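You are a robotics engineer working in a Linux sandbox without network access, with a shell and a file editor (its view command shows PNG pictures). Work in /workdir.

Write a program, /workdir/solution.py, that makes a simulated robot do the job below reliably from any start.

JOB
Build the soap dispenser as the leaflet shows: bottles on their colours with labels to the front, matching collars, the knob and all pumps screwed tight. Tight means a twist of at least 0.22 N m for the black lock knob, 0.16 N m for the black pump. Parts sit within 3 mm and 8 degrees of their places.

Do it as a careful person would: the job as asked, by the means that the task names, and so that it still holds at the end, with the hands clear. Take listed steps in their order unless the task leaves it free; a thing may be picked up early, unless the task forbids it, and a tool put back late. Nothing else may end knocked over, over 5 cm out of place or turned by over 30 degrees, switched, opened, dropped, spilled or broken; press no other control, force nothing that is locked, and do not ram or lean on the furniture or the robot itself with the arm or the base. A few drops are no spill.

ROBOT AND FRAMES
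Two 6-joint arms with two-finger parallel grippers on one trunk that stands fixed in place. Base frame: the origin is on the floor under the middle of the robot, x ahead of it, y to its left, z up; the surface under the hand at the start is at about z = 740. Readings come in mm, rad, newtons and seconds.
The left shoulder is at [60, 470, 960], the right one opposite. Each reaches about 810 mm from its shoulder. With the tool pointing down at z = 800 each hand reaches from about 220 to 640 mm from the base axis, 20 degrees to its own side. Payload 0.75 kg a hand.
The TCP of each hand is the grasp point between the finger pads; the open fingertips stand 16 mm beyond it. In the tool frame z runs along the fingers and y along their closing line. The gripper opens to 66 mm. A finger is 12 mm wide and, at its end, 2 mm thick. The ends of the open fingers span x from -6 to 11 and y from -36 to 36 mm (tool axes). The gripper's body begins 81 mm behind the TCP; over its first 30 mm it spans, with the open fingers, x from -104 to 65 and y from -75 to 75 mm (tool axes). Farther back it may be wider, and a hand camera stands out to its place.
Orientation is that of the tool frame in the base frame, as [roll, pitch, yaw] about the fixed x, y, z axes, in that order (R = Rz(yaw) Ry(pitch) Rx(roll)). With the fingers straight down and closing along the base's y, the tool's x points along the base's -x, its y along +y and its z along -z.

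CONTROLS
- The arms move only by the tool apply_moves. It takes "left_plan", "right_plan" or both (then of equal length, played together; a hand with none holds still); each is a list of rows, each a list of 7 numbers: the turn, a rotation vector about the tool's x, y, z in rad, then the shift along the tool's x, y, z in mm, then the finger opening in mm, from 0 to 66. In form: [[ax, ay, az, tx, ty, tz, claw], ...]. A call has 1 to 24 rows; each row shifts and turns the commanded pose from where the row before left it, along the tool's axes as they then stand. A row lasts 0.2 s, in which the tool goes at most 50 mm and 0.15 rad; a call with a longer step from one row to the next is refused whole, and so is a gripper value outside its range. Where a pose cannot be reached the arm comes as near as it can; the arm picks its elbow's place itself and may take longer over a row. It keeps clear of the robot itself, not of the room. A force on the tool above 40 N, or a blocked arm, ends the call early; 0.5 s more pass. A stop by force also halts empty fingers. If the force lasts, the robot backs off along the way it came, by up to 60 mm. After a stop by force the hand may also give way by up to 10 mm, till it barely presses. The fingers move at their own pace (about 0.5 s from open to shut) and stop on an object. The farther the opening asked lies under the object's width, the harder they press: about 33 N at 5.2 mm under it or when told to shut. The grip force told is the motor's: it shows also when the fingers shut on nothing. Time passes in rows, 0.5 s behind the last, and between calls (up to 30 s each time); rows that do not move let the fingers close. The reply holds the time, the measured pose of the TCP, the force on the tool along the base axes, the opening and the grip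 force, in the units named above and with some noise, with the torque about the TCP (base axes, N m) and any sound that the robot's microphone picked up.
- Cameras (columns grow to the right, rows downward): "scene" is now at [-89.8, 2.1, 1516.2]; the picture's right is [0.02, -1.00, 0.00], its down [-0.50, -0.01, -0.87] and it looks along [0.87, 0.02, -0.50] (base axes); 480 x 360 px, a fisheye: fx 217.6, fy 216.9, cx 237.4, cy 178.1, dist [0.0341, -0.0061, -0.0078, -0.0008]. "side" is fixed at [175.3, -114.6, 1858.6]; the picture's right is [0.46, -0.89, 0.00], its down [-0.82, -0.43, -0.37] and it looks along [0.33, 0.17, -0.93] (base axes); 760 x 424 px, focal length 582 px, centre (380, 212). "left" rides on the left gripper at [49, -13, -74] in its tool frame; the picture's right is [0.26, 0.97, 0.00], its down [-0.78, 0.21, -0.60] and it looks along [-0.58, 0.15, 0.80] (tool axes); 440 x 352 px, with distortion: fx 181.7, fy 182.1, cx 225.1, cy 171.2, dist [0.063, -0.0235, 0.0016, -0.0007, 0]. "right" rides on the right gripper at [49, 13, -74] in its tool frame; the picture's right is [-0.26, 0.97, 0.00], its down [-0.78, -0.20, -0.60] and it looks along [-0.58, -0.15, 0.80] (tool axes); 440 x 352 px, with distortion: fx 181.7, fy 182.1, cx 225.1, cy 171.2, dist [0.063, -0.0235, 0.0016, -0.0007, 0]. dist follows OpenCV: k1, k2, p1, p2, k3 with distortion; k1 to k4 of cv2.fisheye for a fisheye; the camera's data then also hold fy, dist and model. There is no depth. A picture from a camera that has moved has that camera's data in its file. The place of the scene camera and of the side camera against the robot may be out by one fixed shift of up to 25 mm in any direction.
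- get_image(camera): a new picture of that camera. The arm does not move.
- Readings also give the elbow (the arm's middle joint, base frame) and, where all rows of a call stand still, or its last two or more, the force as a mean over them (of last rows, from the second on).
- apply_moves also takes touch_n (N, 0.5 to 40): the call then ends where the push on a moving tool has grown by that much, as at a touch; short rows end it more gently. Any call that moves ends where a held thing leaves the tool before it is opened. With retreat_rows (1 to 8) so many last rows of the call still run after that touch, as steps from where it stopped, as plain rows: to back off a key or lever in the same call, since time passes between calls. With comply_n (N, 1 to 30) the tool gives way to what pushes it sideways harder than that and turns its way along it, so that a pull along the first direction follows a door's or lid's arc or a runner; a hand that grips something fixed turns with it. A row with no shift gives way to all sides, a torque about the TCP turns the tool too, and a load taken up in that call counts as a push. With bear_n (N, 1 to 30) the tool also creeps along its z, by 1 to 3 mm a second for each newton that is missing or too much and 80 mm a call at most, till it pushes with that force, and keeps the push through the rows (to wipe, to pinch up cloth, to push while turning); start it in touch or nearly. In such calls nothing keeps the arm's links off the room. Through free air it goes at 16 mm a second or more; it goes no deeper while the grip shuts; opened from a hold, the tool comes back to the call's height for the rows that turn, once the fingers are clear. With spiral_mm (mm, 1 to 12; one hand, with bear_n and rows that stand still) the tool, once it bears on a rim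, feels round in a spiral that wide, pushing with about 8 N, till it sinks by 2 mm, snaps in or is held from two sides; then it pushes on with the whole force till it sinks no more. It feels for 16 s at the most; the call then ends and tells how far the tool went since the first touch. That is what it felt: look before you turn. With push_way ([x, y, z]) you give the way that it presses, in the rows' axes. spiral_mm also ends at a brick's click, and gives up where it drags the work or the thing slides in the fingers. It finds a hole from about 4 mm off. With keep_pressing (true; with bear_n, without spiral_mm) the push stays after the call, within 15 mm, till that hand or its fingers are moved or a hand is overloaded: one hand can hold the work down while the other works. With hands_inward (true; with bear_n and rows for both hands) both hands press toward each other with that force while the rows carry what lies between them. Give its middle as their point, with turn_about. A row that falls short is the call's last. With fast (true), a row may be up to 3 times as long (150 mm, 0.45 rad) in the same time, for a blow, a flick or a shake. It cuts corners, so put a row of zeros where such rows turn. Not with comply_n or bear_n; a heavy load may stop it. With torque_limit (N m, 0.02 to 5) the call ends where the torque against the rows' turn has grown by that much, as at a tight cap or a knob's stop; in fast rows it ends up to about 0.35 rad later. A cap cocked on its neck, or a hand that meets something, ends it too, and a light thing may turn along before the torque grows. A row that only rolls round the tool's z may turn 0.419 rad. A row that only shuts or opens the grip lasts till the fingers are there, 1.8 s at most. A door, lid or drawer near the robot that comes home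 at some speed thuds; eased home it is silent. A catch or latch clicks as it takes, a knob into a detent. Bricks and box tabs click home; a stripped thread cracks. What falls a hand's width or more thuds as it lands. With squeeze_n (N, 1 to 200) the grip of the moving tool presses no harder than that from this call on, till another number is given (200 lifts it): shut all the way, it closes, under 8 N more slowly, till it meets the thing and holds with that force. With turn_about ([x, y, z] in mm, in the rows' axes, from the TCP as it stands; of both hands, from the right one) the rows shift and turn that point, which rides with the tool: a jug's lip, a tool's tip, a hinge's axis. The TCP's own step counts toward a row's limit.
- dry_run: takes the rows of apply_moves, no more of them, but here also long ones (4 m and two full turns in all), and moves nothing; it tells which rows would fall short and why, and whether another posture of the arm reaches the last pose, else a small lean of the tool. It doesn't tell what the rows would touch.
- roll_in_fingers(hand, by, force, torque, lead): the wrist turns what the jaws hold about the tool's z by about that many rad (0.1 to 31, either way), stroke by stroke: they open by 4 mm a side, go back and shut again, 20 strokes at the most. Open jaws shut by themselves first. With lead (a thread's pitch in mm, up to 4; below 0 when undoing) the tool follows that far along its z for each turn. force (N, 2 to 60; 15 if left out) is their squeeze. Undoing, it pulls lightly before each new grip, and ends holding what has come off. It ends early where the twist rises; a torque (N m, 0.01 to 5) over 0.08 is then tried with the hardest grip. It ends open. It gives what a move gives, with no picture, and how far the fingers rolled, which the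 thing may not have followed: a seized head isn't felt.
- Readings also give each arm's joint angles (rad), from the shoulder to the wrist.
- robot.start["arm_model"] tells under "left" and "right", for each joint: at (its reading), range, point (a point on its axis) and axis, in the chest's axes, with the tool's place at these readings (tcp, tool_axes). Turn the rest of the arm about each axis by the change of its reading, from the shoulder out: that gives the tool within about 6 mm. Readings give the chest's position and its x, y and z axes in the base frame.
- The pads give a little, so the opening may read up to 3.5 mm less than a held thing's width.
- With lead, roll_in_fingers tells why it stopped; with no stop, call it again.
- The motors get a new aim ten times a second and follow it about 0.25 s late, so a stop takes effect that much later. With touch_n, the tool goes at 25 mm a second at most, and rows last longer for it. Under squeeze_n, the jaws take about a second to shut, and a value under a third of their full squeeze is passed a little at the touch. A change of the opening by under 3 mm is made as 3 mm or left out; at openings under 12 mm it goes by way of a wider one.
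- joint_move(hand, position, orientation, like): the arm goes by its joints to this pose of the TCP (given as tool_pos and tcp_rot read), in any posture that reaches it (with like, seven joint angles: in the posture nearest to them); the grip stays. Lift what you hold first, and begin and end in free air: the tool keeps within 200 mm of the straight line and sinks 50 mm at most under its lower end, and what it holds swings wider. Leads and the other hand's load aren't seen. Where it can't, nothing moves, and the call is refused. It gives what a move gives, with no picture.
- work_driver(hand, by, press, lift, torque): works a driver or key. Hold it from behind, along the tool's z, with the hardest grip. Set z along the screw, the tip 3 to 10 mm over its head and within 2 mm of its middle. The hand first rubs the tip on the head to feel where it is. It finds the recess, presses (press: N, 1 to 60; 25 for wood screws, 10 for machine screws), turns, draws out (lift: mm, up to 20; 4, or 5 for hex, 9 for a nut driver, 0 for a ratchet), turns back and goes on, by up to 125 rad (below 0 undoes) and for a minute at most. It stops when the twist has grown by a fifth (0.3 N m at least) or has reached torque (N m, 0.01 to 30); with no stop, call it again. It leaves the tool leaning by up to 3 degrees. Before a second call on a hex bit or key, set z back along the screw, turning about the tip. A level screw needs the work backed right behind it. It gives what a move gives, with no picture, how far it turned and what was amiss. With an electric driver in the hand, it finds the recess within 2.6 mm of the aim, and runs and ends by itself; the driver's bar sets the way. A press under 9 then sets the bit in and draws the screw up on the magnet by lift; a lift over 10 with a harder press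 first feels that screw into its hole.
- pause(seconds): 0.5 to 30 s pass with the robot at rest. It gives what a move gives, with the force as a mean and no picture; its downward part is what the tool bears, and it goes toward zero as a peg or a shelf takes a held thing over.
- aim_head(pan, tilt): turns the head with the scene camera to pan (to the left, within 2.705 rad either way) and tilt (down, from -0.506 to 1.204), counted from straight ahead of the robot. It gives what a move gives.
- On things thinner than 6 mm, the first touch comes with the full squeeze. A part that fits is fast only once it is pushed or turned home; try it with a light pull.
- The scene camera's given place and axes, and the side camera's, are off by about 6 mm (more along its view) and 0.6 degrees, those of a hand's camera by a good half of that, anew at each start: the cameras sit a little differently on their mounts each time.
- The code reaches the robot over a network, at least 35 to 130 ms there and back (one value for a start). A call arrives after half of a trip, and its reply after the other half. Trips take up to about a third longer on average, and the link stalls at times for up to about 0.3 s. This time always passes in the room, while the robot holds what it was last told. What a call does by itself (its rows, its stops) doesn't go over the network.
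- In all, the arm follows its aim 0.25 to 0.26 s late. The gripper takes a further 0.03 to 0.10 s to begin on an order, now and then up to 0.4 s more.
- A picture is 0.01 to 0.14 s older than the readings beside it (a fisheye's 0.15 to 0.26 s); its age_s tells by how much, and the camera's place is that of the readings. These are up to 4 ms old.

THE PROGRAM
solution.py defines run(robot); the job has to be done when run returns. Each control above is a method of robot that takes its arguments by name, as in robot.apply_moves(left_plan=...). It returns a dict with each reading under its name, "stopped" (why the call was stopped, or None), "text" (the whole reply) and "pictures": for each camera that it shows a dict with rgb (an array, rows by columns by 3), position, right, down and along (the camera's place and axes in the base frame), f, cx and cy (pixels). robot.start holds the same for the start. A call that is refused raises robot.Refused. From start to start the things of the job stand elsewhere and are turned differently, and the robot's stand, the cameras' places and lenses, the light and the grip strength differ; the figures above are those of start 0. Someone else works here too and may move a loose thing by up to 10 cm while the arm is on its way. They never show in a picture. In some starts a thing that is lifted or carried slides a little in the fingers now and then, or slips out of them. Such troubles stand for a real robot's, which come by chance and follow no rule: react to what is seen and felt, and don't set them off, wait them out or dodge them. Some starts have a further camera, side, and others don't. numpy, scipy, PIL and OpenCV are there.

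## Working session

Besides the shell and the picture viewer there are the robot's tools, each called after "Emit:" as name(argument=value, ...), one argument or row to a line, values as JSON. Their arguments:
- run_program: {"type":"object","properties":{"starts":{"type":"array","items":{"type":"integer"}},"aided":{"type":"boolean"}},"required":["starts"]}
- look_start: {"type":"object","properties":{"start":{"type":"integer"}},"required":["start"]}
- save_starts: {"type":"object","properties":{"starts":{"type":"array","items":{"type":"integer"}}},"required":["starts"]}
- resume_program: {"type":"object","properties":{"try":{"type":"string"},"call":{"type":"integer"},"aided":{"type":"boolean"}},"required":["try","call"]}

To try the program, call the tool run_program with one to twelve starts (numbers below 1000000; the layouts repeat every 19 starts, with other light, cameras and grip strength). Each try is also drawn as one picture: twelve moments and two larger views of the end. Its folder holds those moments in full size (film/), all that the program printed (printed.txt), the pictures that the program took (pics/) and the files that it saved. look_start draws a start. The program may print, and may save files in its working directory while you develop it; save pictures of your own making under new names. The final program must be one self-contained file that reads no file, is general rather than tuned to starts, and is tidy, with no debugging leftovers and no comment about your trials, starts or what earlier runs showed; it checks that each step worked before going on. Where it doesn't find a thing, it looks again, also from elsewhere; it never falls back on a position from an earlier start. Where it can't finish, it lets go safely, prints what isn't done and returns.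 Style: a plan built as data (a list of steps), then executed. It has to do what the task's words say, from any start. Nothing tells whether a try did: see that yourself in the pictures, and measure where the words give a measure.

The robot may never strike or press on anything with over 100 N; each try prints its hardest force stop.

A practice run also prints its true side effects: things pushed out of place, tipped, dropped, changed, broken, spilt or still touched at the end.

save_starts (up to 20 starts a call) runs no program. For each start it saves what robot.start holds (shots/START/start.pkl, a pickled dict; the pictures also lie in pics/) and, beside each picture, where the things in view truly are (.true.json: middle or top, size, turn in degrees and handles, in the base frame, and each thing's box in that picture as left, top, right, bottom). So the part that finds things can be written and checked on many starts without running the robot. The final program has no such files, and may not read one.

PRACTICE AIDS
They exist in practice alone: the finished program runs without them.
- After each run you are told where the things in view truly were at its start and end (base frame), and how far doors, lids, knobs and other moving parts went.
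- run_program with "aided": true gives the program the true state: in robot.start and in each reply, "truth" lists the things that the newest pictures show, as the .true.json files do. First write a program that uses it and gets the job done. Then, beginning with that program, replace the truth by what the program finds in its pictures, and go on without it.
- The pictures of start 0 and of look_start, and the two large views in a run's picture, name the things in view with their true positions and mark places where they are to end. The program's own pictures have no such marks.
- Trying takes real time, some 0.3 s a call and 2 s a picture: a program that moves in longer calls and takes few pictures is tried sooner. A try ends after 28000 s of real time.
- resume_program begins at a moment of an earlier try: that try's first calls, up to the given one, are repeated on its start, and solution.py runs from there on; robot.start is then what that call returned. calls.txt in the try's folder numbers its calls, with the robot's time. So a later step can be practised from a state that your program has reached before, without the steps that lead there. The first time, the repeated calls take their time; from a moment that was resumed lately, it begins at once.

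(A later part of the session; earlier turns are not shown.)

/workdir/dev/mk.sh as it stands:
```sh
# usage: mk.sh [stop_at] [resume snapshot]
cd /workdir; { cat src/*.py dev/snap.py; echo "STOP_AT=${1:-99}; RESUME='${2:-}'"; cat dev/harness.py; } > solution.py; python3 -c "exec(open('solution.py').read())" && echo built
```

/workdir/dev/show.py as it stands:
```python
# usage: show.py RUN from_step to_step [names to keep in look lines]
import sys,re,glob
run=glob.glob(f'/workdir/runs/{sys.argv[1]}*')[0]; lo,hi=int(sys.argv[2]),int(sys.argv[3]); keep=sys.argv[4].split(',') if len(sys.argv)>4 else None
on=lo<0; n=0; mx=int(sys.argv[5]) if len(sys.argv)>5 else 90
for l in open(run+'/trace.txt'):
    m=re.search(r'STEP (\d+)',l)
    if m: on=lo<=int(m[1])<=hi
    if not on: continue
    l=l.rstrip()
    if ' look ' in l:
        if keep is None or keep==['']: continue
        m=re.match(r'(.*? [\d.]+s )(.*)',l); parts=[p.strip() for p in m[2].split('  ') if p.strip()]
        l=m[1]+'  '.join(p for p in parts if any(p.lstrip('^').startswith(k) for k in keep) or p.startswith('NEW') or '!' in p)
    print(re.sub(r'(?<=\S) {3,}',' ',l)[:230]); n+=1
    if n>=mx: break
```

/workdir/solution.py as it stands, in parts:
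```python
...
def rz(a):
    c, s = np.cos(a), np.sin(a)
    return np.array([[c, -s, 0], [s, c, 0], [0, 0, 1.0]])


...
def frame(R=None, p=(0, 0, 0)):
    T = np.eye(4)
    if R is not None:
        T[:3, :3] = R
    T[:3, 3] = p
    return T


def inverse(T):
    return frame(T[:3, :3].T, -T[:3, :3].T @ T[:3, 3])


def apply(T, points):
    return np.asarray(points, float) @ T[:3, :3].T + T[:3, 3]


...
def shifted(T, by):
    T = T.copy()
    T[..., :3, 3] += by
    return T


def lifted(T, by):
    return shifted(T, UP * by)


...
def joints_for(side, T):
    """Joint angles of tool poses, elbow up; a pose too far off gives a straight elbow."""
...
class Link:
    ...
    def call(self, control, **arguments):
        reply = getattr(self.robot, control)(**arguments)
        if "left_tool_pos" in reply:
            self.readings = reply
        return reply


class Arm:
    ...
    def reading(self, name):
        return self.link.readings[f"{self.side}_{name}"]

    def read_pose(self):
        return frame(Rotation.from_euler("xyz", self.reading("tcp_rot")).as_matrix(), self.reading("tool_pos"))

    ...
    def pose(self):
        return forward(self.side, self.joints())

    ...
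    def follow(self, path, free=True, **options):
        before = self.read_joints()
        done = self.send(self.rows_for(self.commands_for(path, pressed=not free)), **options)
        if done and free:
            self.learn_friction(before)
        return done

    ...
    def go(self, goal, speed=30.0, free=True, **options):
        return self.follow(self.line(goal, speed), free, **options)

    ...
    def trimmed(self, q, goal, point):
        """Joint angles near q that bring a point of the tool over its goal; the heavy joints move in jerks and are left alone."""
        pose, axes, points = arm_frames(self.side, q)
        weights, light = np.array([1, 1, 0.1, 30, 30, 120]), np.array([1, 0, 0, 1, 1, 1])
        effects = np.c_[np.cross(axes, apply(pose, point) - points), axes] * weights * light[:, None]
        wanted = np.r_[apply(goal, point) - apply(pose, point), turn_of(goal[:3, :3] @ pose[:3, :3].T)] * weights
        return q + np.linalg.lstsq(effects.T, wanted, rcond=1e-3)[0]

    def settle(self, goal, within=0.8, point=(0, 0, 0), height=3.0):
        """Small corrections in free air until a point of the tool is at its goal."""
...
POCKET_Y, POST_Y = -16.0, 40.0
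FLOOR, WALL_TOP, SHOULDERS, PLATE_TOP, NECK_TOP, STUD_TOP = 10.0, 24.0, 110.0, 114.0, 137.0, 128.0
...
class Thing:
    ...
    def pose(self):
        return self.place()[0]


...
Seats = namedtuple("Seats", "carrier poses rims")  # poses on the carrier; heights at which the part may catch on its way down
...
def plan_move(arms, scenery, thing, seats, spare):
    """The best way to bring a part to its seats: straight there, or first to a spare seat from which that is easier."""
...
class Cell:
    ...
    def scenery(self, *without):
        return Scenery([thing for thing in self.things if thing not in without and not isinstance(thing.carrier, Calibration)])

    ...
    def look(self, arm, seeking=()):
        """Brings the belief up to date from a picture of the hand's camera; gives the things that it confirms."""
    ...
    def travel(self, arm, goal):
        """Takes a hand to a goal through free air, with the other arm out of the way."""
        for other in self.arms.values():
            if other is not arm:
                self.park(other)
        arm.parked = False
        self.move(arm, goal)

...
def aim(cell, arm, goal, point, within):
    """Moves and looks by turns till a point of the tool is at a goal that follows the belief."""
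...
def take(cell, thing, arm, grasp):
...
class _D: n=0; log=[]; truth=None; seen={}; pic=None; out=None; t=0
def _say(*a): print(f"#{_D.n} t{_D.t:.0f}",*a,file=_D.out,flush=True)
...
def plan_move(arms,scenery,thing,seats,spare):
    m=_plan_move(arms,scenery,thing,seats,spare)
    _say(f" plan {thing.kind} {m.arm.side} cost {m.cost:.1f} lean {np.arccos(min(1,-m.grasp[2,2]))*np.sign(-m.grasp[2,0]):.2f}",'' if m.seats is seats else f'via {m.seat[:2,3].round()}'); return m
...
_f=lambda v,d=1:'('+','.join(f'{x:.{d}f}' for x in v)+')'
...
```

```bash
cd /workdir && python3 dev/show.py 026_start2 4 4 plat,knob,stan,grbo 75; cat src/50_vision.py
```

```text
#122 t247 STEP 4 set the lock knob on the post
#122 t247  plan knob right cost 1.7 lean 0.55
#125 t258 look r take 0.2s knob 0.96/46 (-5,-1,0|-0)
#127 t260 look r take 0.1s knob 0.71/49 (-5,-1,0|0)
#132 t265 settle [5] True (0.3,0.1,-0.2) 5mrad q3 2.38
#133 t266 grip [1] 0 -> 26.4 F(-1,-1,2) grip 33.5
#135 t268 look r take 0.2s ^knob 1.00/33 (-5,-0,0|-0 t2:0)
#135 t268  plan knob right cost 0.0 lean 0.52
#137 t272 look r put 0.5s grbo 0.89/76 (-4,-1,0|1)  plat 0.81/140 (-4,-1,-0|-0)  ^knob 1.00/32 (-4,-0,-1|0)
#140 t275 settle [3] True (0.8,2.1,4.0) 4mrad q3 1.53
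#141 t275 look r put>aim 0.5s grbo 0.77/82 (-4,-1,0|1)  plat 0.74/141 (-4,-1,-0|-0)  ^knob 0.96/33 (-4,-1,-1|0 t0:2)
#144 t279 settle [3] True (0.5,-0.1,-0.2) 4mrad q3 1.52
#146 t284 lower [2] False depth 13.7 moved (3.1,1.9,-6.3) F(-1,-1,12) w 26.4
#148 t287 settle [1] True (-1.8,-1.5,-1.2) 11mrad q3 1.52
#149 t287 look r put>aim 0.6s grbo 0.81/79 (-4,-1,0|1)  plat 0.78/131 (-4,-1,-0|-0)  ^knob 1.00/32 (-3,-1,-1|0 t0:2)
#150 t288 settle [1] True (-0.6,0.2,1.5) 6mrad q3 1.52
#152 t294 lower [2] False depth 12.0 moved (1.8,-0.2,-5.5) F(-2,-1,12) w 26.4
#154 t296 settle [1] True (-0.6,-0.1,-2.5) 5mrad q3 1.52
#155 t296 look r put>aim 0.4s grbo 0.83/79 (-4,-1,0|1)  plat 0.82/142 (-4,-1,-0|-0)  ^knob 1.00/31 (-3,-2,-1|0 t1:3)
#158 t299 settle [3] True (0.4,-0.1,2.0) 9mrad q3 1.52
#160 t305 lower [2] False depth 11.5 moved (1.3,0.5,-4.6) F(-4,-2,10) w 26.4
#161 t306  TROUBLE the knob catches on its way down
#162 t307  plan knob right cost 0.0 lean 0.50
#165 t314 look r put 0.3s grbo 0.71/80 (-4,-1,0|1)  stan 0.78/19 (-4,-1,-0|0)  plat 0.61/89 (-4,-1,-0|-0)  ^knob 0.97/31 (-5,-0,-1|0 t1:3)
#166 t316 settle [1] True (0.1,0.4,1.6) 6mrad q3 1.47
#167 t316 look r put>aim 0.3s grbo 0.59/58 (-4,-1,0|1)  stan 0.69/32 (-4,-1,-0|0)  plat 0.65/104 (-4,-1,-0|-0)  ^knob 0.85/31 (-5,0,-1|0 t0:2)
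#167 t316 settle [0] True (0.3,-0.2,1.9) 9mrad q3 1.47
#169 t322 lower [2] False depth 11.6 moved (1.7,2.2,-5.6) F(3,0,12) w 26.4
#171 t324 settle [1] True (2.6,0.2,0.4) 8mrad q3 1.47
#172 t324 look r put>aim 0.3s grbo 0.61/59 (-4,-2,0|1)  stan 0.63/31 (-4,-1,-0|0)  plat 0.66/98 (-4,-1,-0|-0)  ^knob 0.97/31 (-5,0,-2|0 t0:3)
#176 t328 settle [4] True (-0.6,0.6,1.7) 6mrad q3 1.46
#178 t333 lower [2] False depth 11.8 moved (0.9,2.5,-5.9) F(-1,-2,10) w 26.4
#180 t336 settle [1] True (-1.9,-0.9,-1.9) 11mrad q3 1.46
#181 t336 look r put>aim 0.3s grbo 0.62/66 (-4,-2,0|1)  stan 0.60/27 (-4,-1,-0|0)  plat 0.62/93 (-4,-1,-0|-0)  ^knob 0.94/31 (-4,-0,-2|-0 t1:2)
#185 t339 settle [4] True (0.2,0.5,1.7) 7mrad q3 1.46
#187 t345 lower [2] False depth 11.8 moved (2.0,1.8,-5.7) F(2,-1,12) w 26.4
#188 t346  TROUBLE the knob catches on its way down
#189 t348  plan knob right cost 0.6 lean 0.50
#191 t353 look r put 0.3s grbo 1.00/41 (-4,-1,0|1)  plat 0.55/88 (-4,-1,-0|-0)  ^knob 1.00/33 (-4,-1,-0|-0 t1:3)
#194 t357 settle [3] True (-0.0,2.4,-0.3) 6mrad q3 1.76
#195 t357 look r put>aim 0.2s grbo 1.00/55 (-4,-1,0|1)  plat 0.61/89 (-4,-1,-0|-1)  ^knob 0.94/33 (-3,-1,-0|0 t0:2)
#196 t358 settle [1] True (0.3,-0.4,-0.3) 4mrad q3 1.76
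#198 t364 lower [2] False depth 13.8 moved (2.5,1.4,-6.3) F(-3,-3,12) w 26.4
#200 t366 settle [1] True (-0.4,0.0,-0.3) 5mrad q3 1.76
#201 t366 look r put>aim 0.3s grbo 0.96/57 (-4,-1,0|1)  plat 0.60/89 (-4,-1,-0|-1)  ^knob 0.97/33 (-3,-1,-0|-0 t1:4)
#201 t366 settle [0] True (-0.4,0.4,-0.1) 12mrad q3 1.76
#203 t373 lower [2] True depth 13.6 moved (0.9,-0.1,-12.1) F(0,1,10) w 26.4
#205 t374 grip [1] 52 -> 52.4 F(0,-0,2) grip 0.0
#207 t376 look r put 0.2s grbo 0.98/82 (-4,-1,0|1)  plat 0.65/117 (-4,-1,-0|-1)  knob 0.76/48 (-3,-2,-2|-0)
#207 t376 put [18] off (-0.8,-0.5,-1.4) turn (-0.5,0.4,-0.9)

# ---------------------------------------------------------------- pictures

# Of two tints that meet at an outline, the earlier one tells what to look for.
ORDER = {tint: rank for rank, tint in enumerate(("shade", *TINTS[:-1], None))}
CONTRASTS = np.array([[1, 0, -1], [-0.8, 1.6, -0.8], [-1, 0, 1], [-0.4] * 3, [0.4] * 3, [1, 0, -1], [0.33] * 3, [-0.4] * 3])
BLEED = np.array([0.3, 0.3, 0.3, 0.22, 0.0, 0.1, 0.0, 0.3])  # pixels that a tint loses to its surroundings
# A finger at y > 0 with the jaws shut: its straight outlines (ends and outward way), and its two convex parts.
FINGER_EDGES = np.array([[[8.3, 2.5, 14.63], [13.4, 12.69, -9.99], [1, 1, 0]], [[5.35, 0, 16.26], [-1.77, -0.18, 15.81], [0, 0, 1]],
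                         [[-4.0, 0.51, 9.69], [-16.95, 4.15, -25.93], [-1, 0, 0]]])
FINGER_PARTS = [np.array(part) + [0.5, 0, -0.8] for part in (
    [[7.5, 0, 17], [7.6, 2, 17], [-2.5, 0, 17], [-2.5, 2, 17], [19, 5, -36], [18.6, 24, -36], [-27, 7, -52], [-27, 28, -52]],
    [[15, 4, -24], [15, 19, -24], [26, 6, -42], [26, 29, -42], [27, 7, -52], [27, 30, -52], [-27, 7, -52], [-27, 30, -52],
     [-27, 8, -80], [-27, 30, -80], [15, 8, -68], [15, 30, -68]])]


def ramp(value, low, high):
    return np.clip((value - low) / (high - low), 0, 1)


class Outline:
    """Outline samples of one thing, in its frame, each with the tint that marks it and that tint's side."""

    def __init__(self, thing, points, tangents, outward, tints, signs):
        self.thing, self.points, self.tangents, self.outward = thing, points, tangents, outward
        self.tints, self.signs = tints, signs

    def __len__(self):
        return len(self.points)

    def only(self, chosen):
        return Outline(self.thing, *(a[chosen] for a in (self.points, self.tangents, self.outward, self.tints, self.signs)))


class View:
    """A picture and the camera that took it."""

    def __init__(self, picture, camera, hand=None, opening=OPEN):
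        self.lens, self.camera, self.hand, self.opening = picture, camera, hand, opening
        self.height, self.width = picture["rgb"].shape[:2]
        self.refresh()
        rgb = cv2.GaussianBlur(picture["rgb"].astype(np.float32), (0, 0), 0.6)
        self.mask_fingers()
        rgb /= self.table_colour(rgb)
        light = rgb.mean(2)
        self.light, self.contrast = light + 0.15, np.einsum("hwc,kc->khw", rgb, CONTRASTS).astype(np.float32)
        red, green, blue = np.moveaxis(rgb, 2, 0) / (light + 0.1)
        level = np.log(light + 0.05)
        self.likeness = np.array([
            ramp(red - blue, 0.2, 0.7) * ramp(red - green, 0.15, 0.45),
            ramp(green - np.maximum(red, blue), 0.06, 0.3), ramp(blue - red, 0.12, 0.5),
            ramp(light, 0.8, 0.45) * ramp(np.ptp(rgb, axis=2), 0.25, 0.15), ramp(light, 1.0, 1.35),
            ramp(red - blue, 0.2, 0.5) * ramp(red - green, 0.5, 0.38), 4 * level, -2 * level], np.float32)

    def refresh(self):
        self.pose, self.twists = self.camera.place()
        self.eye = self.pose[:3, 3]

    def project(self, points):
        return self.through_lens((points - self.eye) @ self.pose[:3, :3])

    def through_lens(self, local):
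        flat = local[..., :2] / np.maximum(local[..., 2:], 0.5)
        k, square = self.lens["dist"], np.sum(flat ** 2, -1, keepdims=True)
        if self.lens["model"] == "fisheye":
            angle = np.arctan(np.sqrt(square))
            flat = flat * angle / np.sqrt(square + 1e-12) * np.polyval([*k[3::-1], 1], angle ** 2)
        else:
            skew = np.array([k[3], k[2]])
            flat = flat * (np.polyval([k[4], k[1], k[0], 1], np.minimum(square, 3)) + 2 * np.clip(flat, -2, 2) @ skew[:, None]) \
                + np.minimum(square, 3) * skew
        return flat * [self.lens["f"], self.lens["fy"]] + [self.lens["cx"], self.lens["cy"]]

    def on_level(self, pixels, z):
        """Where the rays of pixels meet a level plane."""
        matrix = np.array([[self.lens["f"], 0, self.lens["cx"]], [0, self.lens["fy"], self.lens["cy"]], [0, 0, 1]])
        undistort = cv2.fisheye.undistortPoints if self.lens["model"] == "fisheye" else cv2.undistortPoints
        flat = undistort(np.asarray(pixels, float).reshape(-1, 1, 2), matrix, np.array(self.lens["dist"], float))[:, 0]
        rays = np.c_[flat, np.ones(len(flat))] @ self.pose[:3, :3].T
        return self.eye + rays * (z - self.eye[2]) / np.minimum(rays[:, 2:], -1e-3)

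    def mask_fingers(self):
        hidden = np.zeros((self.height, self.width), np.uint8)
        for side in (-1, 1) if self.hand else ():
            for part in FINGER_PARTS:
                corners = (part + [0, self.opening / 2, 0]) * [1, side, 1]
                lines = corners[:, None, None] + (corners[None, :, None] - corners[:, None, None]) * np.linspace(0, 0.5, 5)[:, None]
                pixels = self.project(apply(self.hand.place()[0], lines.reshape(-1, 3)))
                cv2.fillConvexPoly(hidden, cv2.convexHull(np.clip(pixels, -2000, 2000).astype(np.int32)), 1)
        self.clear = 1 - cv2.dilate(hidden, np.ones((5, 5), np.uint8))
        self.clear[[0, 1, -2, -1], :] = self.clear[:, [0, 1, -2, -1]] = 0

    def table_colour(self, rgb):
        """The camera's colour of the bare table, from its pictures so far."""
        spots = np.mgrid[220:700:12, -550:550:12, TABLE:TABLE + 1].reshape(3, -1).T
        pixels = self.project(spots)
        seen = self.pick(rgb, pixels[self.pick(self.clear, pixels) > 0])
        if len(seen) > 300 and self.eye[2] > TABLE + 270:
            self.camera.greys.append(np.median(seen, 0))
        return np.median(self.camera.greys or [np.median(rgb, (0, 1))], 0).astype(np.float32)

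    def pick(self, image, pixels, layers=None):
        u = np.clip(pixels[..., 0] + 0.5, 0, self.width - 1).astype(int)
        v = np.clip(pixels[..., 1] + 0.5, 0, self.height - 1).astype(int)
        return image[v, u] if layers is None else image[layers, v, u]

    def blend(self, images, layers, pixels):
        corner = np.floor(pixels)
        u, v = np.moveaxis(pixels - corner, -1, 0)
        return sum(weight * self.pick(images, corner + step, layers) for step, weight in
                   (((0, 0), (1 - u) * (1 - v)), ((1, 0), u * (1 - v)), ((0, 1), (1 - u) * v), ((1, 1), u * v)))

    def image_of(self, outline, pose):
        """The samples' places in the room and the picture, their normals, lengths and the pixels in a mm."""
        points = apply(pose, outline.points)
        pixels = self.project(points)
        along = self.project(apply(pose, outline.points + 0.1 * outline.tangents)) - pixels
        across = self.project(apply(pose, outline.points + 0.1 * outline.outward)) - pixels
        normals = unit(along[:, ::-1] * [1, -1])
        scale = 10 * np.sum(normals * across, 1)
        return points, pixels, normals * np.sign(scale)[:, None], 10 * norm(along), np.abs(scale) + 1e-6

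    def bare_outline(self, thing, pose, spacing):
        """A thing's outline, spacing pixels apart, as if nothing hid it; and the solid of each sample."""
        points, tangents, outward, owner = thing.shape.outline(apply(inverse(pose), self.eye))
        outline = Outline(thing, points, tangents, outward, thing.shape.tints[owner], np.ones(len(points)))
        chosen = np.diff(np.cumsum(self.image_of(outline, pose)[3]) // spacing, prepend=-1) > 0
        return outline.only(chosen), owner[chosen]

    def trace(self, thing, scenery):
        """The part of a thing's outline that this picture should show."""
        pose = thing.pose()
        outline, owner = self.bare_outline(thing, pose, 2.0)
        points, pixels, normals, _, scale = self.image_of(outline, pose)
        shown = np.all([self.pick(self.clear, pixels + k * normals) > 0 for k in (-1.5, 1.5)], 0)
        shown &= (points - self.eye) @ self.pose[:3, 2] > 25
        outline, owner, points, step = outline.only(shown), owner[shown], points[shown], np.maximum(1.2, 1.5 / scale[shown])
        outward = outline.outward @ pose[:3, :3].T
        depth = np.minimum(step, np.array([solid.half.min() for solid in thing.shape.solids])[owner])
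        beside = np.r_[points - depth[:, None] * outward, points + step[:, None] * outward]
        inside, outside = scenery.first_hits(self.eye, beside)[0].reshape(2, -1)
        ranks, tints = np.array([ORDER[solid.tint] for solid in scenery.solids] + [ORDER[None]]), scenery.tints
        own = ranks[inside] < ranks[outside]
        outline.tints, outline.signs = np.where(own, tints[inside], tints[outside]), np.where(own, 1, -1)
        return outline.only((inside == scenery.first[thing] + owner) & (ranks[inside] != ranks[outside]))

    def finger_outline(self):
        rows = [[*(a + (b - a) * share + [0, self.opening / 2, 0]) * [1, side, 1], *(b - a) * [1, side, 1] / 10, *out * [1, side, 1]]
                for side in (-1, 1) for a, b, out in FINGER_EDGES for share in np.linspace(0, 1, 14)]
        points, tangents, outward = np.hsplit(np.array(rows), 3)
        return Outline(self.hand, points, tangents, unit(outward), np.full(len(rows), TINTS.index("black")), np.ones(len(rows)))

    def agreement(self, tints, signs, pixels, across):
        """From -1 to 1: how well the tints on both sides of pixels match an outline there."""
        step = self.pick(self.likeness, pixels - across, tints) - self.pick(self.likeness, pixels + across, tints)
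        step = np.clip(np.where(tints == METAL, np.abs(step), signs * step), -1, 1)
        return np.where(self.pick(self.clear, pixels) > 0, step, 0.2)

    def edges_near(self, outline, pixels, normals, reach):
        """How far along its normal each sample's edge lies, and how plain that edge is."""
        offsets = np.arange(-reach - 1.5, reach + 1.6, 0.5)
        probes = pixels[:, None] + normals[:, None] * offsets[:, None]
        profile = self.blend(self.contrast, outline.tints[:, None], probes)
        step = (profile[:, :-4] - profile[:, 4:]) / self.pick(self.light, pixels)[:, None]
        step = np.where(outline.tints[:, None] == METAL, np.abs(step), outline.signs[:, None] * step)
        left, middle, right = step[:, :-2], step[:, 1:-1], step[:, 2:]
        peaks = middle * ((middle >= left) & (middle > right))
        best = np.argmax(peaks * np.exp(-0.5 * (offsets[3:-3] / (reach + 0.5)) ** 2), 1)[:, None]
        left, middle, right, peak = (np.take_along_axis(a, best, 1)[:, 0] for a in (left, middle, right, peaks))
        found = offsets[3:-3][best[:, 0]] + 0.25 * np.clip((right - left) / np.maximum(2 * middle - left - right, 1e-6), -1, 1)
        return found + outline.signs * BLEED[outline.tints], ramp(peak, 0.04, 0.16)

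    def slopes(self, outline):
        """The samples in the picture, and how their pixels move with each correction."""
        pose, twists = outline.thing.place()
        points, pixels, normals, _, scale = self.image_of(outline, pose)
        gradient = np.stack([self.project(points + 0.1 * axis) - pixels for axis in np.eye(3)], -1) * 10
        return pixels, normals, scale, np.concatenate([np.cross(points[:, None], gradient), gradient], -1) @ (twists - self.twists)

    def align(self, outlines, belief):
        """Tries shifts along the most doubtful ways and moves the belief to the one that matches best."""
        pixels, normals, _, slopes = (np.concatenate(a) for a in zip(*map(self.slopes, outlines)))
        some = slice(None, None, len(pixels) // 250 + 1)
        tints, signs = (np.concatenate([getattr(o, name) for o in outlines])[some] for name in ("tints", "signs"))
        pixels, normals, slopes = pixels[some], normals[some], slopes[some]
        flat = slopes.reshape(-1, slopes.shape[-1])
        variances, ways = np.linalg.eigh(flat @ belief.spread @ flat.T)
        sizes = np.sqrt(np.maximum(variances[-3:], 1e-9) / len(pixels))
        if sizes[-1] < 1.0:
            return
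        modes = belief.spread @ flat.T @ ways[:, -3:] / np.sqrt(np.maximum(variances[-3:], 1e-9))
        gap = max(2.0, sizes.prod() ** (1 / 3) / 3.5)
        trials = np.stack(np.meshgrid(*[np.arange(-(3.5 * s // gap), 3.5 * s // gap + 1) * gap / s for s in sizes]), -1).reshape(-1, 3)
        moved = pixels + np.einsum("nik,tk->tni", slopes @ modes, trials)
        scores = self.agreement(tints, signs, moved, gap * normals).mean(1) - 0.006 * np.sum(trials ** 2, 1)
        belief.state += modes @ trials[np.argmax(scores)]
        self.refresh()

    def refine(self, outlines, belief, prior, reaches):
        """Draws the outlines onto the edges; gives the new covariance."""
        for reach in reaches:
            information, pull = 0, 0
            for outline in outlines:
                pixels, normals, scale, slopes = self.slopes(outline)
                found, plain = self.edges_near(outline, pixels, normals, reach)
                noise = np.hypot(0.35, 0.25 * scale) * np.where(outline.tints == METAL, 2, 1)
                weights = plain / (1 + (found / (0.3 * reach + 0.5 * noise)) ** 2)
                weights /= noise ** 2 * max(1, plain.sum() / 12)
                slopes = np.einsum("ni,nik->nk", normals, slopes)
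                information = information + slopes.T @ (weights[:, None] * slopes)
                pull = pull + slopes.T @ (weights * (found + slopes @ (belief.state - prior)))
            spread = np.linalg.solve(np.eye(len(prior)) + belief.spread @ information, belief.spread)
            belief.state = prior + spread @ pull
            self.refresh()
        return (spread + spread.T) / 2

    def match(self, outline):
        """The share of an outline that lies on edges of the right tint."""
        _, pixels, normals, _, scale = self.image_of(outline, outline.thing.place()[0])
        found, plain = self.edges_near(outline, pixels, normals, 2.5)
        tinted = ramp(self.agreement(outline.tints, outline.signs, pixels, np.maximum(1.5, 1.5 * scale)[:, None] * normals), 0.02, 0.2)
        return np.mean(plain * tinted * (np.abs(found) < 1.2 + 0.5 * scale))


def fit(view, sought, things, belief, least=0.45):
    """Fits things to a picture. Gives the match and the outline's size of each that the picture should show."""
    def outlines():
        scenery = Scenery(things)
        return [outline for outline in (view.trace(thing, scenery) for thing in sought) if len(outline) >= 8]

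    view.refresh()
    prior, shown = belief.state.copy(), outlines()
    if shown:
        view.align(shown, belief)
        view.refine(outlines() or shown, belief, prior, (6, 4, 3))
        shown = outlines()
    good = [outline for outline in shown if view.match(outline) > least]
    if good:
        belief.spread = view.refine(good, belief, prior, (3, 2, 2))
    else:
        belief.state = prior
        view.refresh()
    return {outline.thing: (view.match(outline), len(outline)) for outline in shown}


def quality(seen):
    return sum(match * size ** 0.5 for match, size in seen.values()) / (sum(size ** 0.5 for _, size in seen.values()) + 2)


def refit(view, seen, sought, things, belief, start, doubts, gain):
    """Fits again from start with more doubt, and keeps that only where it matches clearly better."""
    kept = belief.saved()
    belief.restore(start)
    for part, doubt in doubts:
        belief.fade(part, 1.0, doubt)
    again = fit(view, sought, things, belief)
    if quality(again) > max(0.55, quality({thing: seen[thing] for thing in sought if thing in seen}) + gain):
        return {**{thing: seen[thing] for thing in seen if thing not in sought}, **again}
    belief.restore(kept)
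    view.refresh()
    return seen


def observe(view, things, belief):
    """Fits the known things to a picture, allowing for a camera or single things that are farther off than believed."""
    sought = [thing for thing in things if thing.known and len(thing.shape.edges) and not (view.hand and thing.kind == "leaflet")]
    start = belief.saved()
    seen = fit(view, sought, things, belief)
    if view.hand and seen and quality(seen) < 0.65:
        doubts = [(view.hand.lasting, 0.4 * JOINT_DOUBT)] + [(thing.part, 0.3 * thing.slack) for thing in seen]
        seen = refit(view, seen, sought, things, belief, start, doubts, 0.1)
    for thing in sought:
        family = [other for other in sought if thing in (other, other.carrier)]
        for scale in (1, 3.5):
            shown = {other: seen[other] for other in family if other in seen}
            if sum(size for _, size in shown.values()) > 20 and quality(shown) < 0.5:
                doubts = [(thing.part, scale * thing.slack * [1, 1, 1, 1, 1, 1 / scale])]
                seen = refit(view, seen, family, things, belief, belief.saved(), doubts, 0.2)
    return seen


def fit_mount(view, belief):
    """Finds where the hand's camera sits from the open fingers in its picture."""
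    prior, fingers = belief.state.copy(), view.finger_outline()
    view.clear[:] = 1
    for _ in range(3):
        view.align([fingers], belief)
        spread = view.refine([fingers], belief, prior, (8, 6, 4, 3, 2))
        found = view.match(fingers) > 0.85
        if found:
            break
    belief.state, belief.spread = (belief.state, spread) if found else (prior, belief.spread)
    view.refresh()
    view.mask_fingers()
    return found
```

```bash
cd /workdir && cat > dev/exp_knob.py <<'EOF'
def perform(cell,step):
    stand,thing=cell.thing('stand'),cell.thing('knob'); arms=list(cell.arms.values()); rng=np.random.default_rng(1)
    seats=Seats(stand,np.array([frame(rz(y),(0,POST_Y,STUD_TOP-6)) for y in np.arange(12)*np.pi/6]),(6,))
    mv=lambda:plan_move(arms,cell.scenery(thing),thing,seats,seats._replace(poses=[]))
    m=mv(); take(cell,thing,m.arm,m.grasp); m=mv(); arm=m.arm
    seat=lambda:stand.pose()@m.seat
    goal=lambda h:lifted(seat(),h)@inverse(thing.pose())@arm.pose()
    rel=lambda:thing.pose()[:3,3]-seat()[:3,3]
    cell.travel(arm,goal(21)); cell.look(arm)
    tip=lambda:apply(inverse(arm.pose())@thing.pose(),(0,0,0))
    aim(cell,arm,lambda:goal(12),tip(),0.6)
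    for k in range(14):
        off=np.r_[rng.uniform(-2,2,2),0]*(k>0)
        if k%4==3: cell.look(arm)
        arm.settle(shifted(goal(11),off),0.8,tip()); a=rel()
        arm.go(lifted(arm.pose(),4.0-rel()[2]),4.0,free=False); b=rel(); F=arm.reading('wrist_force')
        s=f"TRIAL {k} hover {_f(a)} touch {_f(b)} Fz {F[2]:.0f}"
        if k%2:
            g=lifted(arm.pose(),2.5-rel()[2]); t=_D.t
            for lo,hi in ((2,6),(6,11),(11,16)):
                an=np.arange(24)*np.pi/4; R=np.linspace(lo,hi,24)
                arm.follow([arm.trimmed(joints_for(arm.side,g),shifted(g,r*np.array([np.cos(x),np.sin(x),0])),tip()) for x,r in zip(an,R)],free=False)
                s+=f" wig{hi} {_f(rel())} Fz {arm.reading('wrist_force')[2]:.0f}"
                if rel()[2]<4.3: break
            arm.go(lifted(arm.pose(),-1.5-rel()[2]),4.0,free=False); s+=f" press {_f(rel())} {_D.t-t:.0f}s"
        else:
            arm.go(lifted(arm.pose(),-1.5-rel()[2]),4.0,free=False); s+=f" press {_f(rel())} Fz {arm.reading('wrist_force')[2]:.0f}"
            if rel()[2]>3:
                t=_D.t; r=cell.link.call('apply_moves',**{arm.side+'_plan':[[0,0,0,0,0,0,0]]*3},bear_n=6,spiral_mm=5,push_way=(-arm.read_pose()[2,:3]).tolist())
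                arm.command=arm.read_pose()
                s+=f" spiral {_f(rel())} {_D.t-t:.0f}s Fz {arm.reading('wrist_force')[2]:.0f} "+' | '.join(l for l in r['text'].split('\n') if not l.startswith(('left_','right_','t:','chest','head','left joints','right joints','taken')))[:300]
        _say(s)
        arm.go(lifted(arm.pose(),19-rel()[2]),8.0,free=False)
    cell.look(arm)
    raise _Stop
EOF
bash dev/mk.sh && cat dev/exp_knob.py >> solution.py && python3 -c "exec(open('solution.py').read())"
```

```text
built
```

Emit:
run_program(
  starts=[2,10,0,7],
  aided=true,
)

```text
start 2: the program ran to its end; ended at 304 s after 133 calls; force stops 0; side effects: dp knob is still touched; picture: runs/027_start2/film.png
truly, at the start (base frame, mm): dispenser stand middle [407.0, -165.0, 804.0], turned -96.0 degrees; orange shampoo bottle middle [370.0, 242.0, 803.0], turned -69.0 degrees; green conditioner bottle middle [376.0, 20.0, 803.0], turned -70.0 degrees; blue shower gel bottle middle [460.0, 55.0, 803.0], turned -63.0 degrees; lock plate middle [242.0, -213.0, 756.0], turned -86.0 degrees; orange collar middle [215.0, 14.0, 744.0], turned -139.0 degrees; green collar middle [235.0, 174.0, 744.0], turned -109.0 degrees; blue collar middle [287.0, 16.0, 744.0], turned -56.0 degrees; black lock knob middle [326.0, -472.0, 749.0], turned -111.0 degrees; black pump middle [435.0, -421.0, 823.0], turned -114.0 degrees; black pump middle [418.0, -494.0, 823.0], turned -98.0 degrees; black pump middle [401.0, -565.0, 823.0], turned -90.0 degrees; oak pump rack middle [426.0, -495.0, 794.0], turned -104.0 degrees; oak plate rest middle [220.0, -215.0, 747.0], turned -86.0 degrees; leaflet middle [654.0, -109.0, 873.0], turned -84.0 degrees
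truly, at the end (base frame, mm): dispenser stand middle [401.0, -170.0, 804.0], turned -98.0 degrees; orange shampoo bottle middle [370.0, 242.0, 803.0], turned -69.0 degrees; green conditioner bottle middle [376.0, 20.0, 803.0], turned -70.0 degrees; blue shower gel bottle middle [460.0, 55.0, 803.0], turned -63.0 degrees; lock plate middle [242.0, -213.0, 756.0], turned -86.0 degrees; orange collar middle [215.0, 14.0, 744.0], turned -139.0 degrees; green collar middle [235.0, 174.0, 744.0], turned -109.0 degrees; blue collar middle [287.0, 16.0, 744.0], turned -56.0 degrees; black lock knob middle [442.0, -175.0, 890.0], turned -98.0 degrees; black pump middle [435.0, -421.0, 823.0], turned -114.0 degrees; black pump middle [418.0, -494.0, 823.0], turned -98.0 degrees; black pump middle [401.0, -565.0, 823.0], turned -90.0 degrees; leaflet middle [654.0, -109.0, 873.0], turned -84.0 degrees; oak plate rest middle [220.0, -215.0, 747.0], turned -86.0 degrees; oak pump rack middle [426.0, -495.0, 794.0], turned -104.0 degrees

start 10: the program ran to its end; ended at 327 s after 149 calls; force stops 0; side effects: dp knob is still touched; picture: runs/027_start10/film.png
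truly, at the start (base frame, mm): dispenser stand middle [435.0, -26.0, 804.0], turned -87.0 degrees; orange shampoo bottle middle [573.0, 369.0, 803.0], turned -55.0 degrees; green conditioner bottle middle [568.0, 155.0, 803.0], turned -125.0 degrees; blue shower gel bottle middle [572.0, 272.0, 803.0], turned -5.0 degrees; lock plate middle [280.0, -58.0, 756.0], turned -85.0 degrees; orange collar middle [472.0, 208.0, 744.0], turned -72.0 degrees; green collar middle [352.0, 355.0, 744.0], turned -80.0 degrees; blue collar middle [388.0, 187.0, 744.0], turned -18.0 degrees; black lock knob middle [282.0, -233.0, 749.0], turned -121.0 degrees; black pump middle [431.0, -313.0, 823.0], turned -110.0 degrees; black pump middle [417.0, -386.0, 823.0], turned -94.0 degrees; black pump middle [405.0, -458.0, 823.0], turned -86.0 degrees; oak plate rest middle [259.0, -60.0, 747.0], turned -85.0 degrees; leaflet middle [653.0, -139.0, 873.0], turned -81.0 degrees; oak pump rack middle [426.0, -387.0, 794.0], turned -100.0 degrees
truly, at the end (base frame, mm): dispenser stand middle [437.0, -29.0, 804.0], turned -87.0 degrees; orange shampoo bottle middle [573.0, 369.0, 803.0], turned -55.0 degrees; green conditioner bottle middle [568.0, 155.0, 803.0], turned -125.0 degrees; blue shower gel bottle middle [572.0, 272.0, 803.0], turned -5.0 degrees; lock plate middle [280.0, -58.0, 756.0], turned -85.0 degrees; orange collar middle [472.0, 208.0, 744.0], turned -72.0 degrees; green collar middle [352.0, 355.0, 744.0], turned -80.0 degrees; blue collar middle [388.0, 187.0, 744.0], turned -18.0 degrees; black lock knob middle [477.0, -29.0, 888.0], turned -42.0 degrees; black pump middle [431.0, -313.0, 823.0], turned -110.0 degrees; black pump middle [417.0, -386.0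, 823.0], turned -94.0 degrees; black pump middle [405.0, -458.0, 823.0], turned -86.0 degrees; leaflet middle [653.0, -139.0, 873.0], turned -81.0 degrees; oak plate rest middle [259.0, -60.0, 747.0], turned -85.0 degrees; oak pump rack middle [426.0, -387.0, 794.0], turned -100.0 degrees

start 0: the program ran to its end; ended at 370 s after 151 calls; force stops 0; side effects: dp knob is still touched; picture: runs/027_start0/film.png
truly, at the start (base frame, mm): dispenser stand middle [512.0, 19.0, 804.0], turned 83.0 degrees; orange shampoo bottle middle [556.0, 390.0, 803.0], turned -86.0 degrees; green conditioner bottle middle [493.0, 213.0, 803.0], turned -87.0 degrees; blue shower gel bottle middle [641.0, 324.0, 803.0], turned 127.0 degrees; lock plate middle [358.0, 0.0, 756.0], turned -94.0 degrees; orange collar middle [388.0, 288.0, 744.0], turned -49.0 degrees; green collar middle [317.0, 329.0, 744.0], turned -71.0 degrees; blue collar middle [317.0, 204.0, 744.0], turned 24.0 degrees; black lock knob middle [404.0, -207.0, 749.0], turned -93.0 degrees; black pump middle [511.0, -213.0, 754.0], turned -90.0 degrees; black pump middle [526.0, -326.0, 823.0], turned -76.0 degrees; black pump middle [557.0, -442.0, 758.0], turned -105.0 degrees; oak plate rest middle [337.0, 2.0, 747.0], turned -94.0 degrees
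truly, at the end (base frame, mm): dispenser stand middle [493.0, 19.0, 804.0], turned 88.0 degrees; orange shampoo bottle middle [556.0, 390.0, 803.0], turned -86.0 degrees; green conditioner bottle middle [493.0, 213.0, 803.0], turned -87.0 degrees; blue shower gel bottle middle [641.0, 324.0, 803.0], turned 127.0 degrees; lock plate middle [358.0, 0.0, 756.0], turned -94.0 degrees; orange collar middle [388.0, 288.0, 744.0], turned -49.0 degrees; green collar middle [317.0, 329.0, 744.0], turned -71.0 degrees; blue collar middle [317.0, 204.0, 744.0], turned 24.0 degrees; black lock knob middle [466.0, 26.0, 890.0], turned -6.0 degrees; black pump middle [511.0, -213.0, 754.0], turned -90.0 degrees; black pump middle [526.0, -326.0, 823.0], turned -76.0 degrees; black pump middle [557.0, -442.0, 758.0], turned -105.0 degrees; oak plate rest middle [337.0, 2.0, 747.0], turned -94.0 degrees; leaflet middle [719.0, 13.0, 873.0], turned -85.0 degrees; oak pump rack middle [535.0, -323.0, 794.0], turned -82.0 degrees

start 7: the program ran to its end; ended at 412 s after 162 calls; force stops 0; side effects: dp knob is still touched; picture: runs/027_start7/film.png
truly, at the start (base frame, mm): dispenser stand middle [481.0, -57.0, 804.0], turned -95.0 degrees; orange shampoo bottle middle [475.0, 355.0, 803.0], turned -65.0 degrees; green conditioner bottle middle [441.0, 162.0, 803.0], turned 106.0 degrees; blue shower gel bottle middle [636.0, 163.0, 803.0], turned -47.0 degrees; lock plate middle [325.0, -2.0, 756.0], turned -100.0 degrees; orange collar middle [428.0, 268.0, 744.0], turned -105.0 degrees; green collar middle [289.0, 332.0, 744.0], turned -82.0 degrees; blue collar middle [348.0, 220.0, 744.0], turned -93.0 degrees; black lock knob middle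 [318.0, -236.0, 749.0], turned 170.0 degrees; black pump middle [487.0, -306.0, 823.0], turned -128.0 degrees; black pump middle [452.0, -371.0, 823.0], turned -112.0 degrees; black pump middle [417.0, -436.0, 823.0], turned -104.0 degrees; oak plate rest middle [304.0, 1.0, 747.0], turned -100.0 degrees; oak pump rack middle [460.0, -375.0, 794.0], turned -118.0 degrees
truly, at the end (base frame, mm): dispenser stand middle [473.0, -75.0, 804.0], turned -97.0 degrees; orange shampoo bottle middle [475.0, 355.0, 803.0], turned -65.0 degrees; green conditioner bottle middle [441.0, 162.0, 803.0], turned 106.0 degrees; blue shower gel bottle middle [636.0, 163.0, 803.0], turned -47.0 degrees; lock plate middle [325.0, -2.0, 756.0], turned -100.0 degrees; orange collar middle [428.0, 268.0, 744.0], turned -105.0 degrees; green collar middle [289.0, 332.0, 744.0], turned -82.0 degrees; blue collar middle [348.0, 220.0, 744.0], turned -93.0 degrees; black lock knob middle [513.0, -80.0, 886.0], turned 69.0 degrees; black pump middle [487.0, -306.0, 823.0], turned -128.0 degrees; black pump middle [452.0, -371.0, 823.0], turned -112.0 degrees; black pump middle [417.0, -436.0, 823.0], turned -104.0 degrees; leaflet middle [727.0, -140.0, 873.0], turned -89.0 degrees; oak plate rest middle [304.0, 1.0, 747.0], turned -100.0 degrees; oak pump rack middle [460.0, -375.0, 794.0], turned -118.0 degrees
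```

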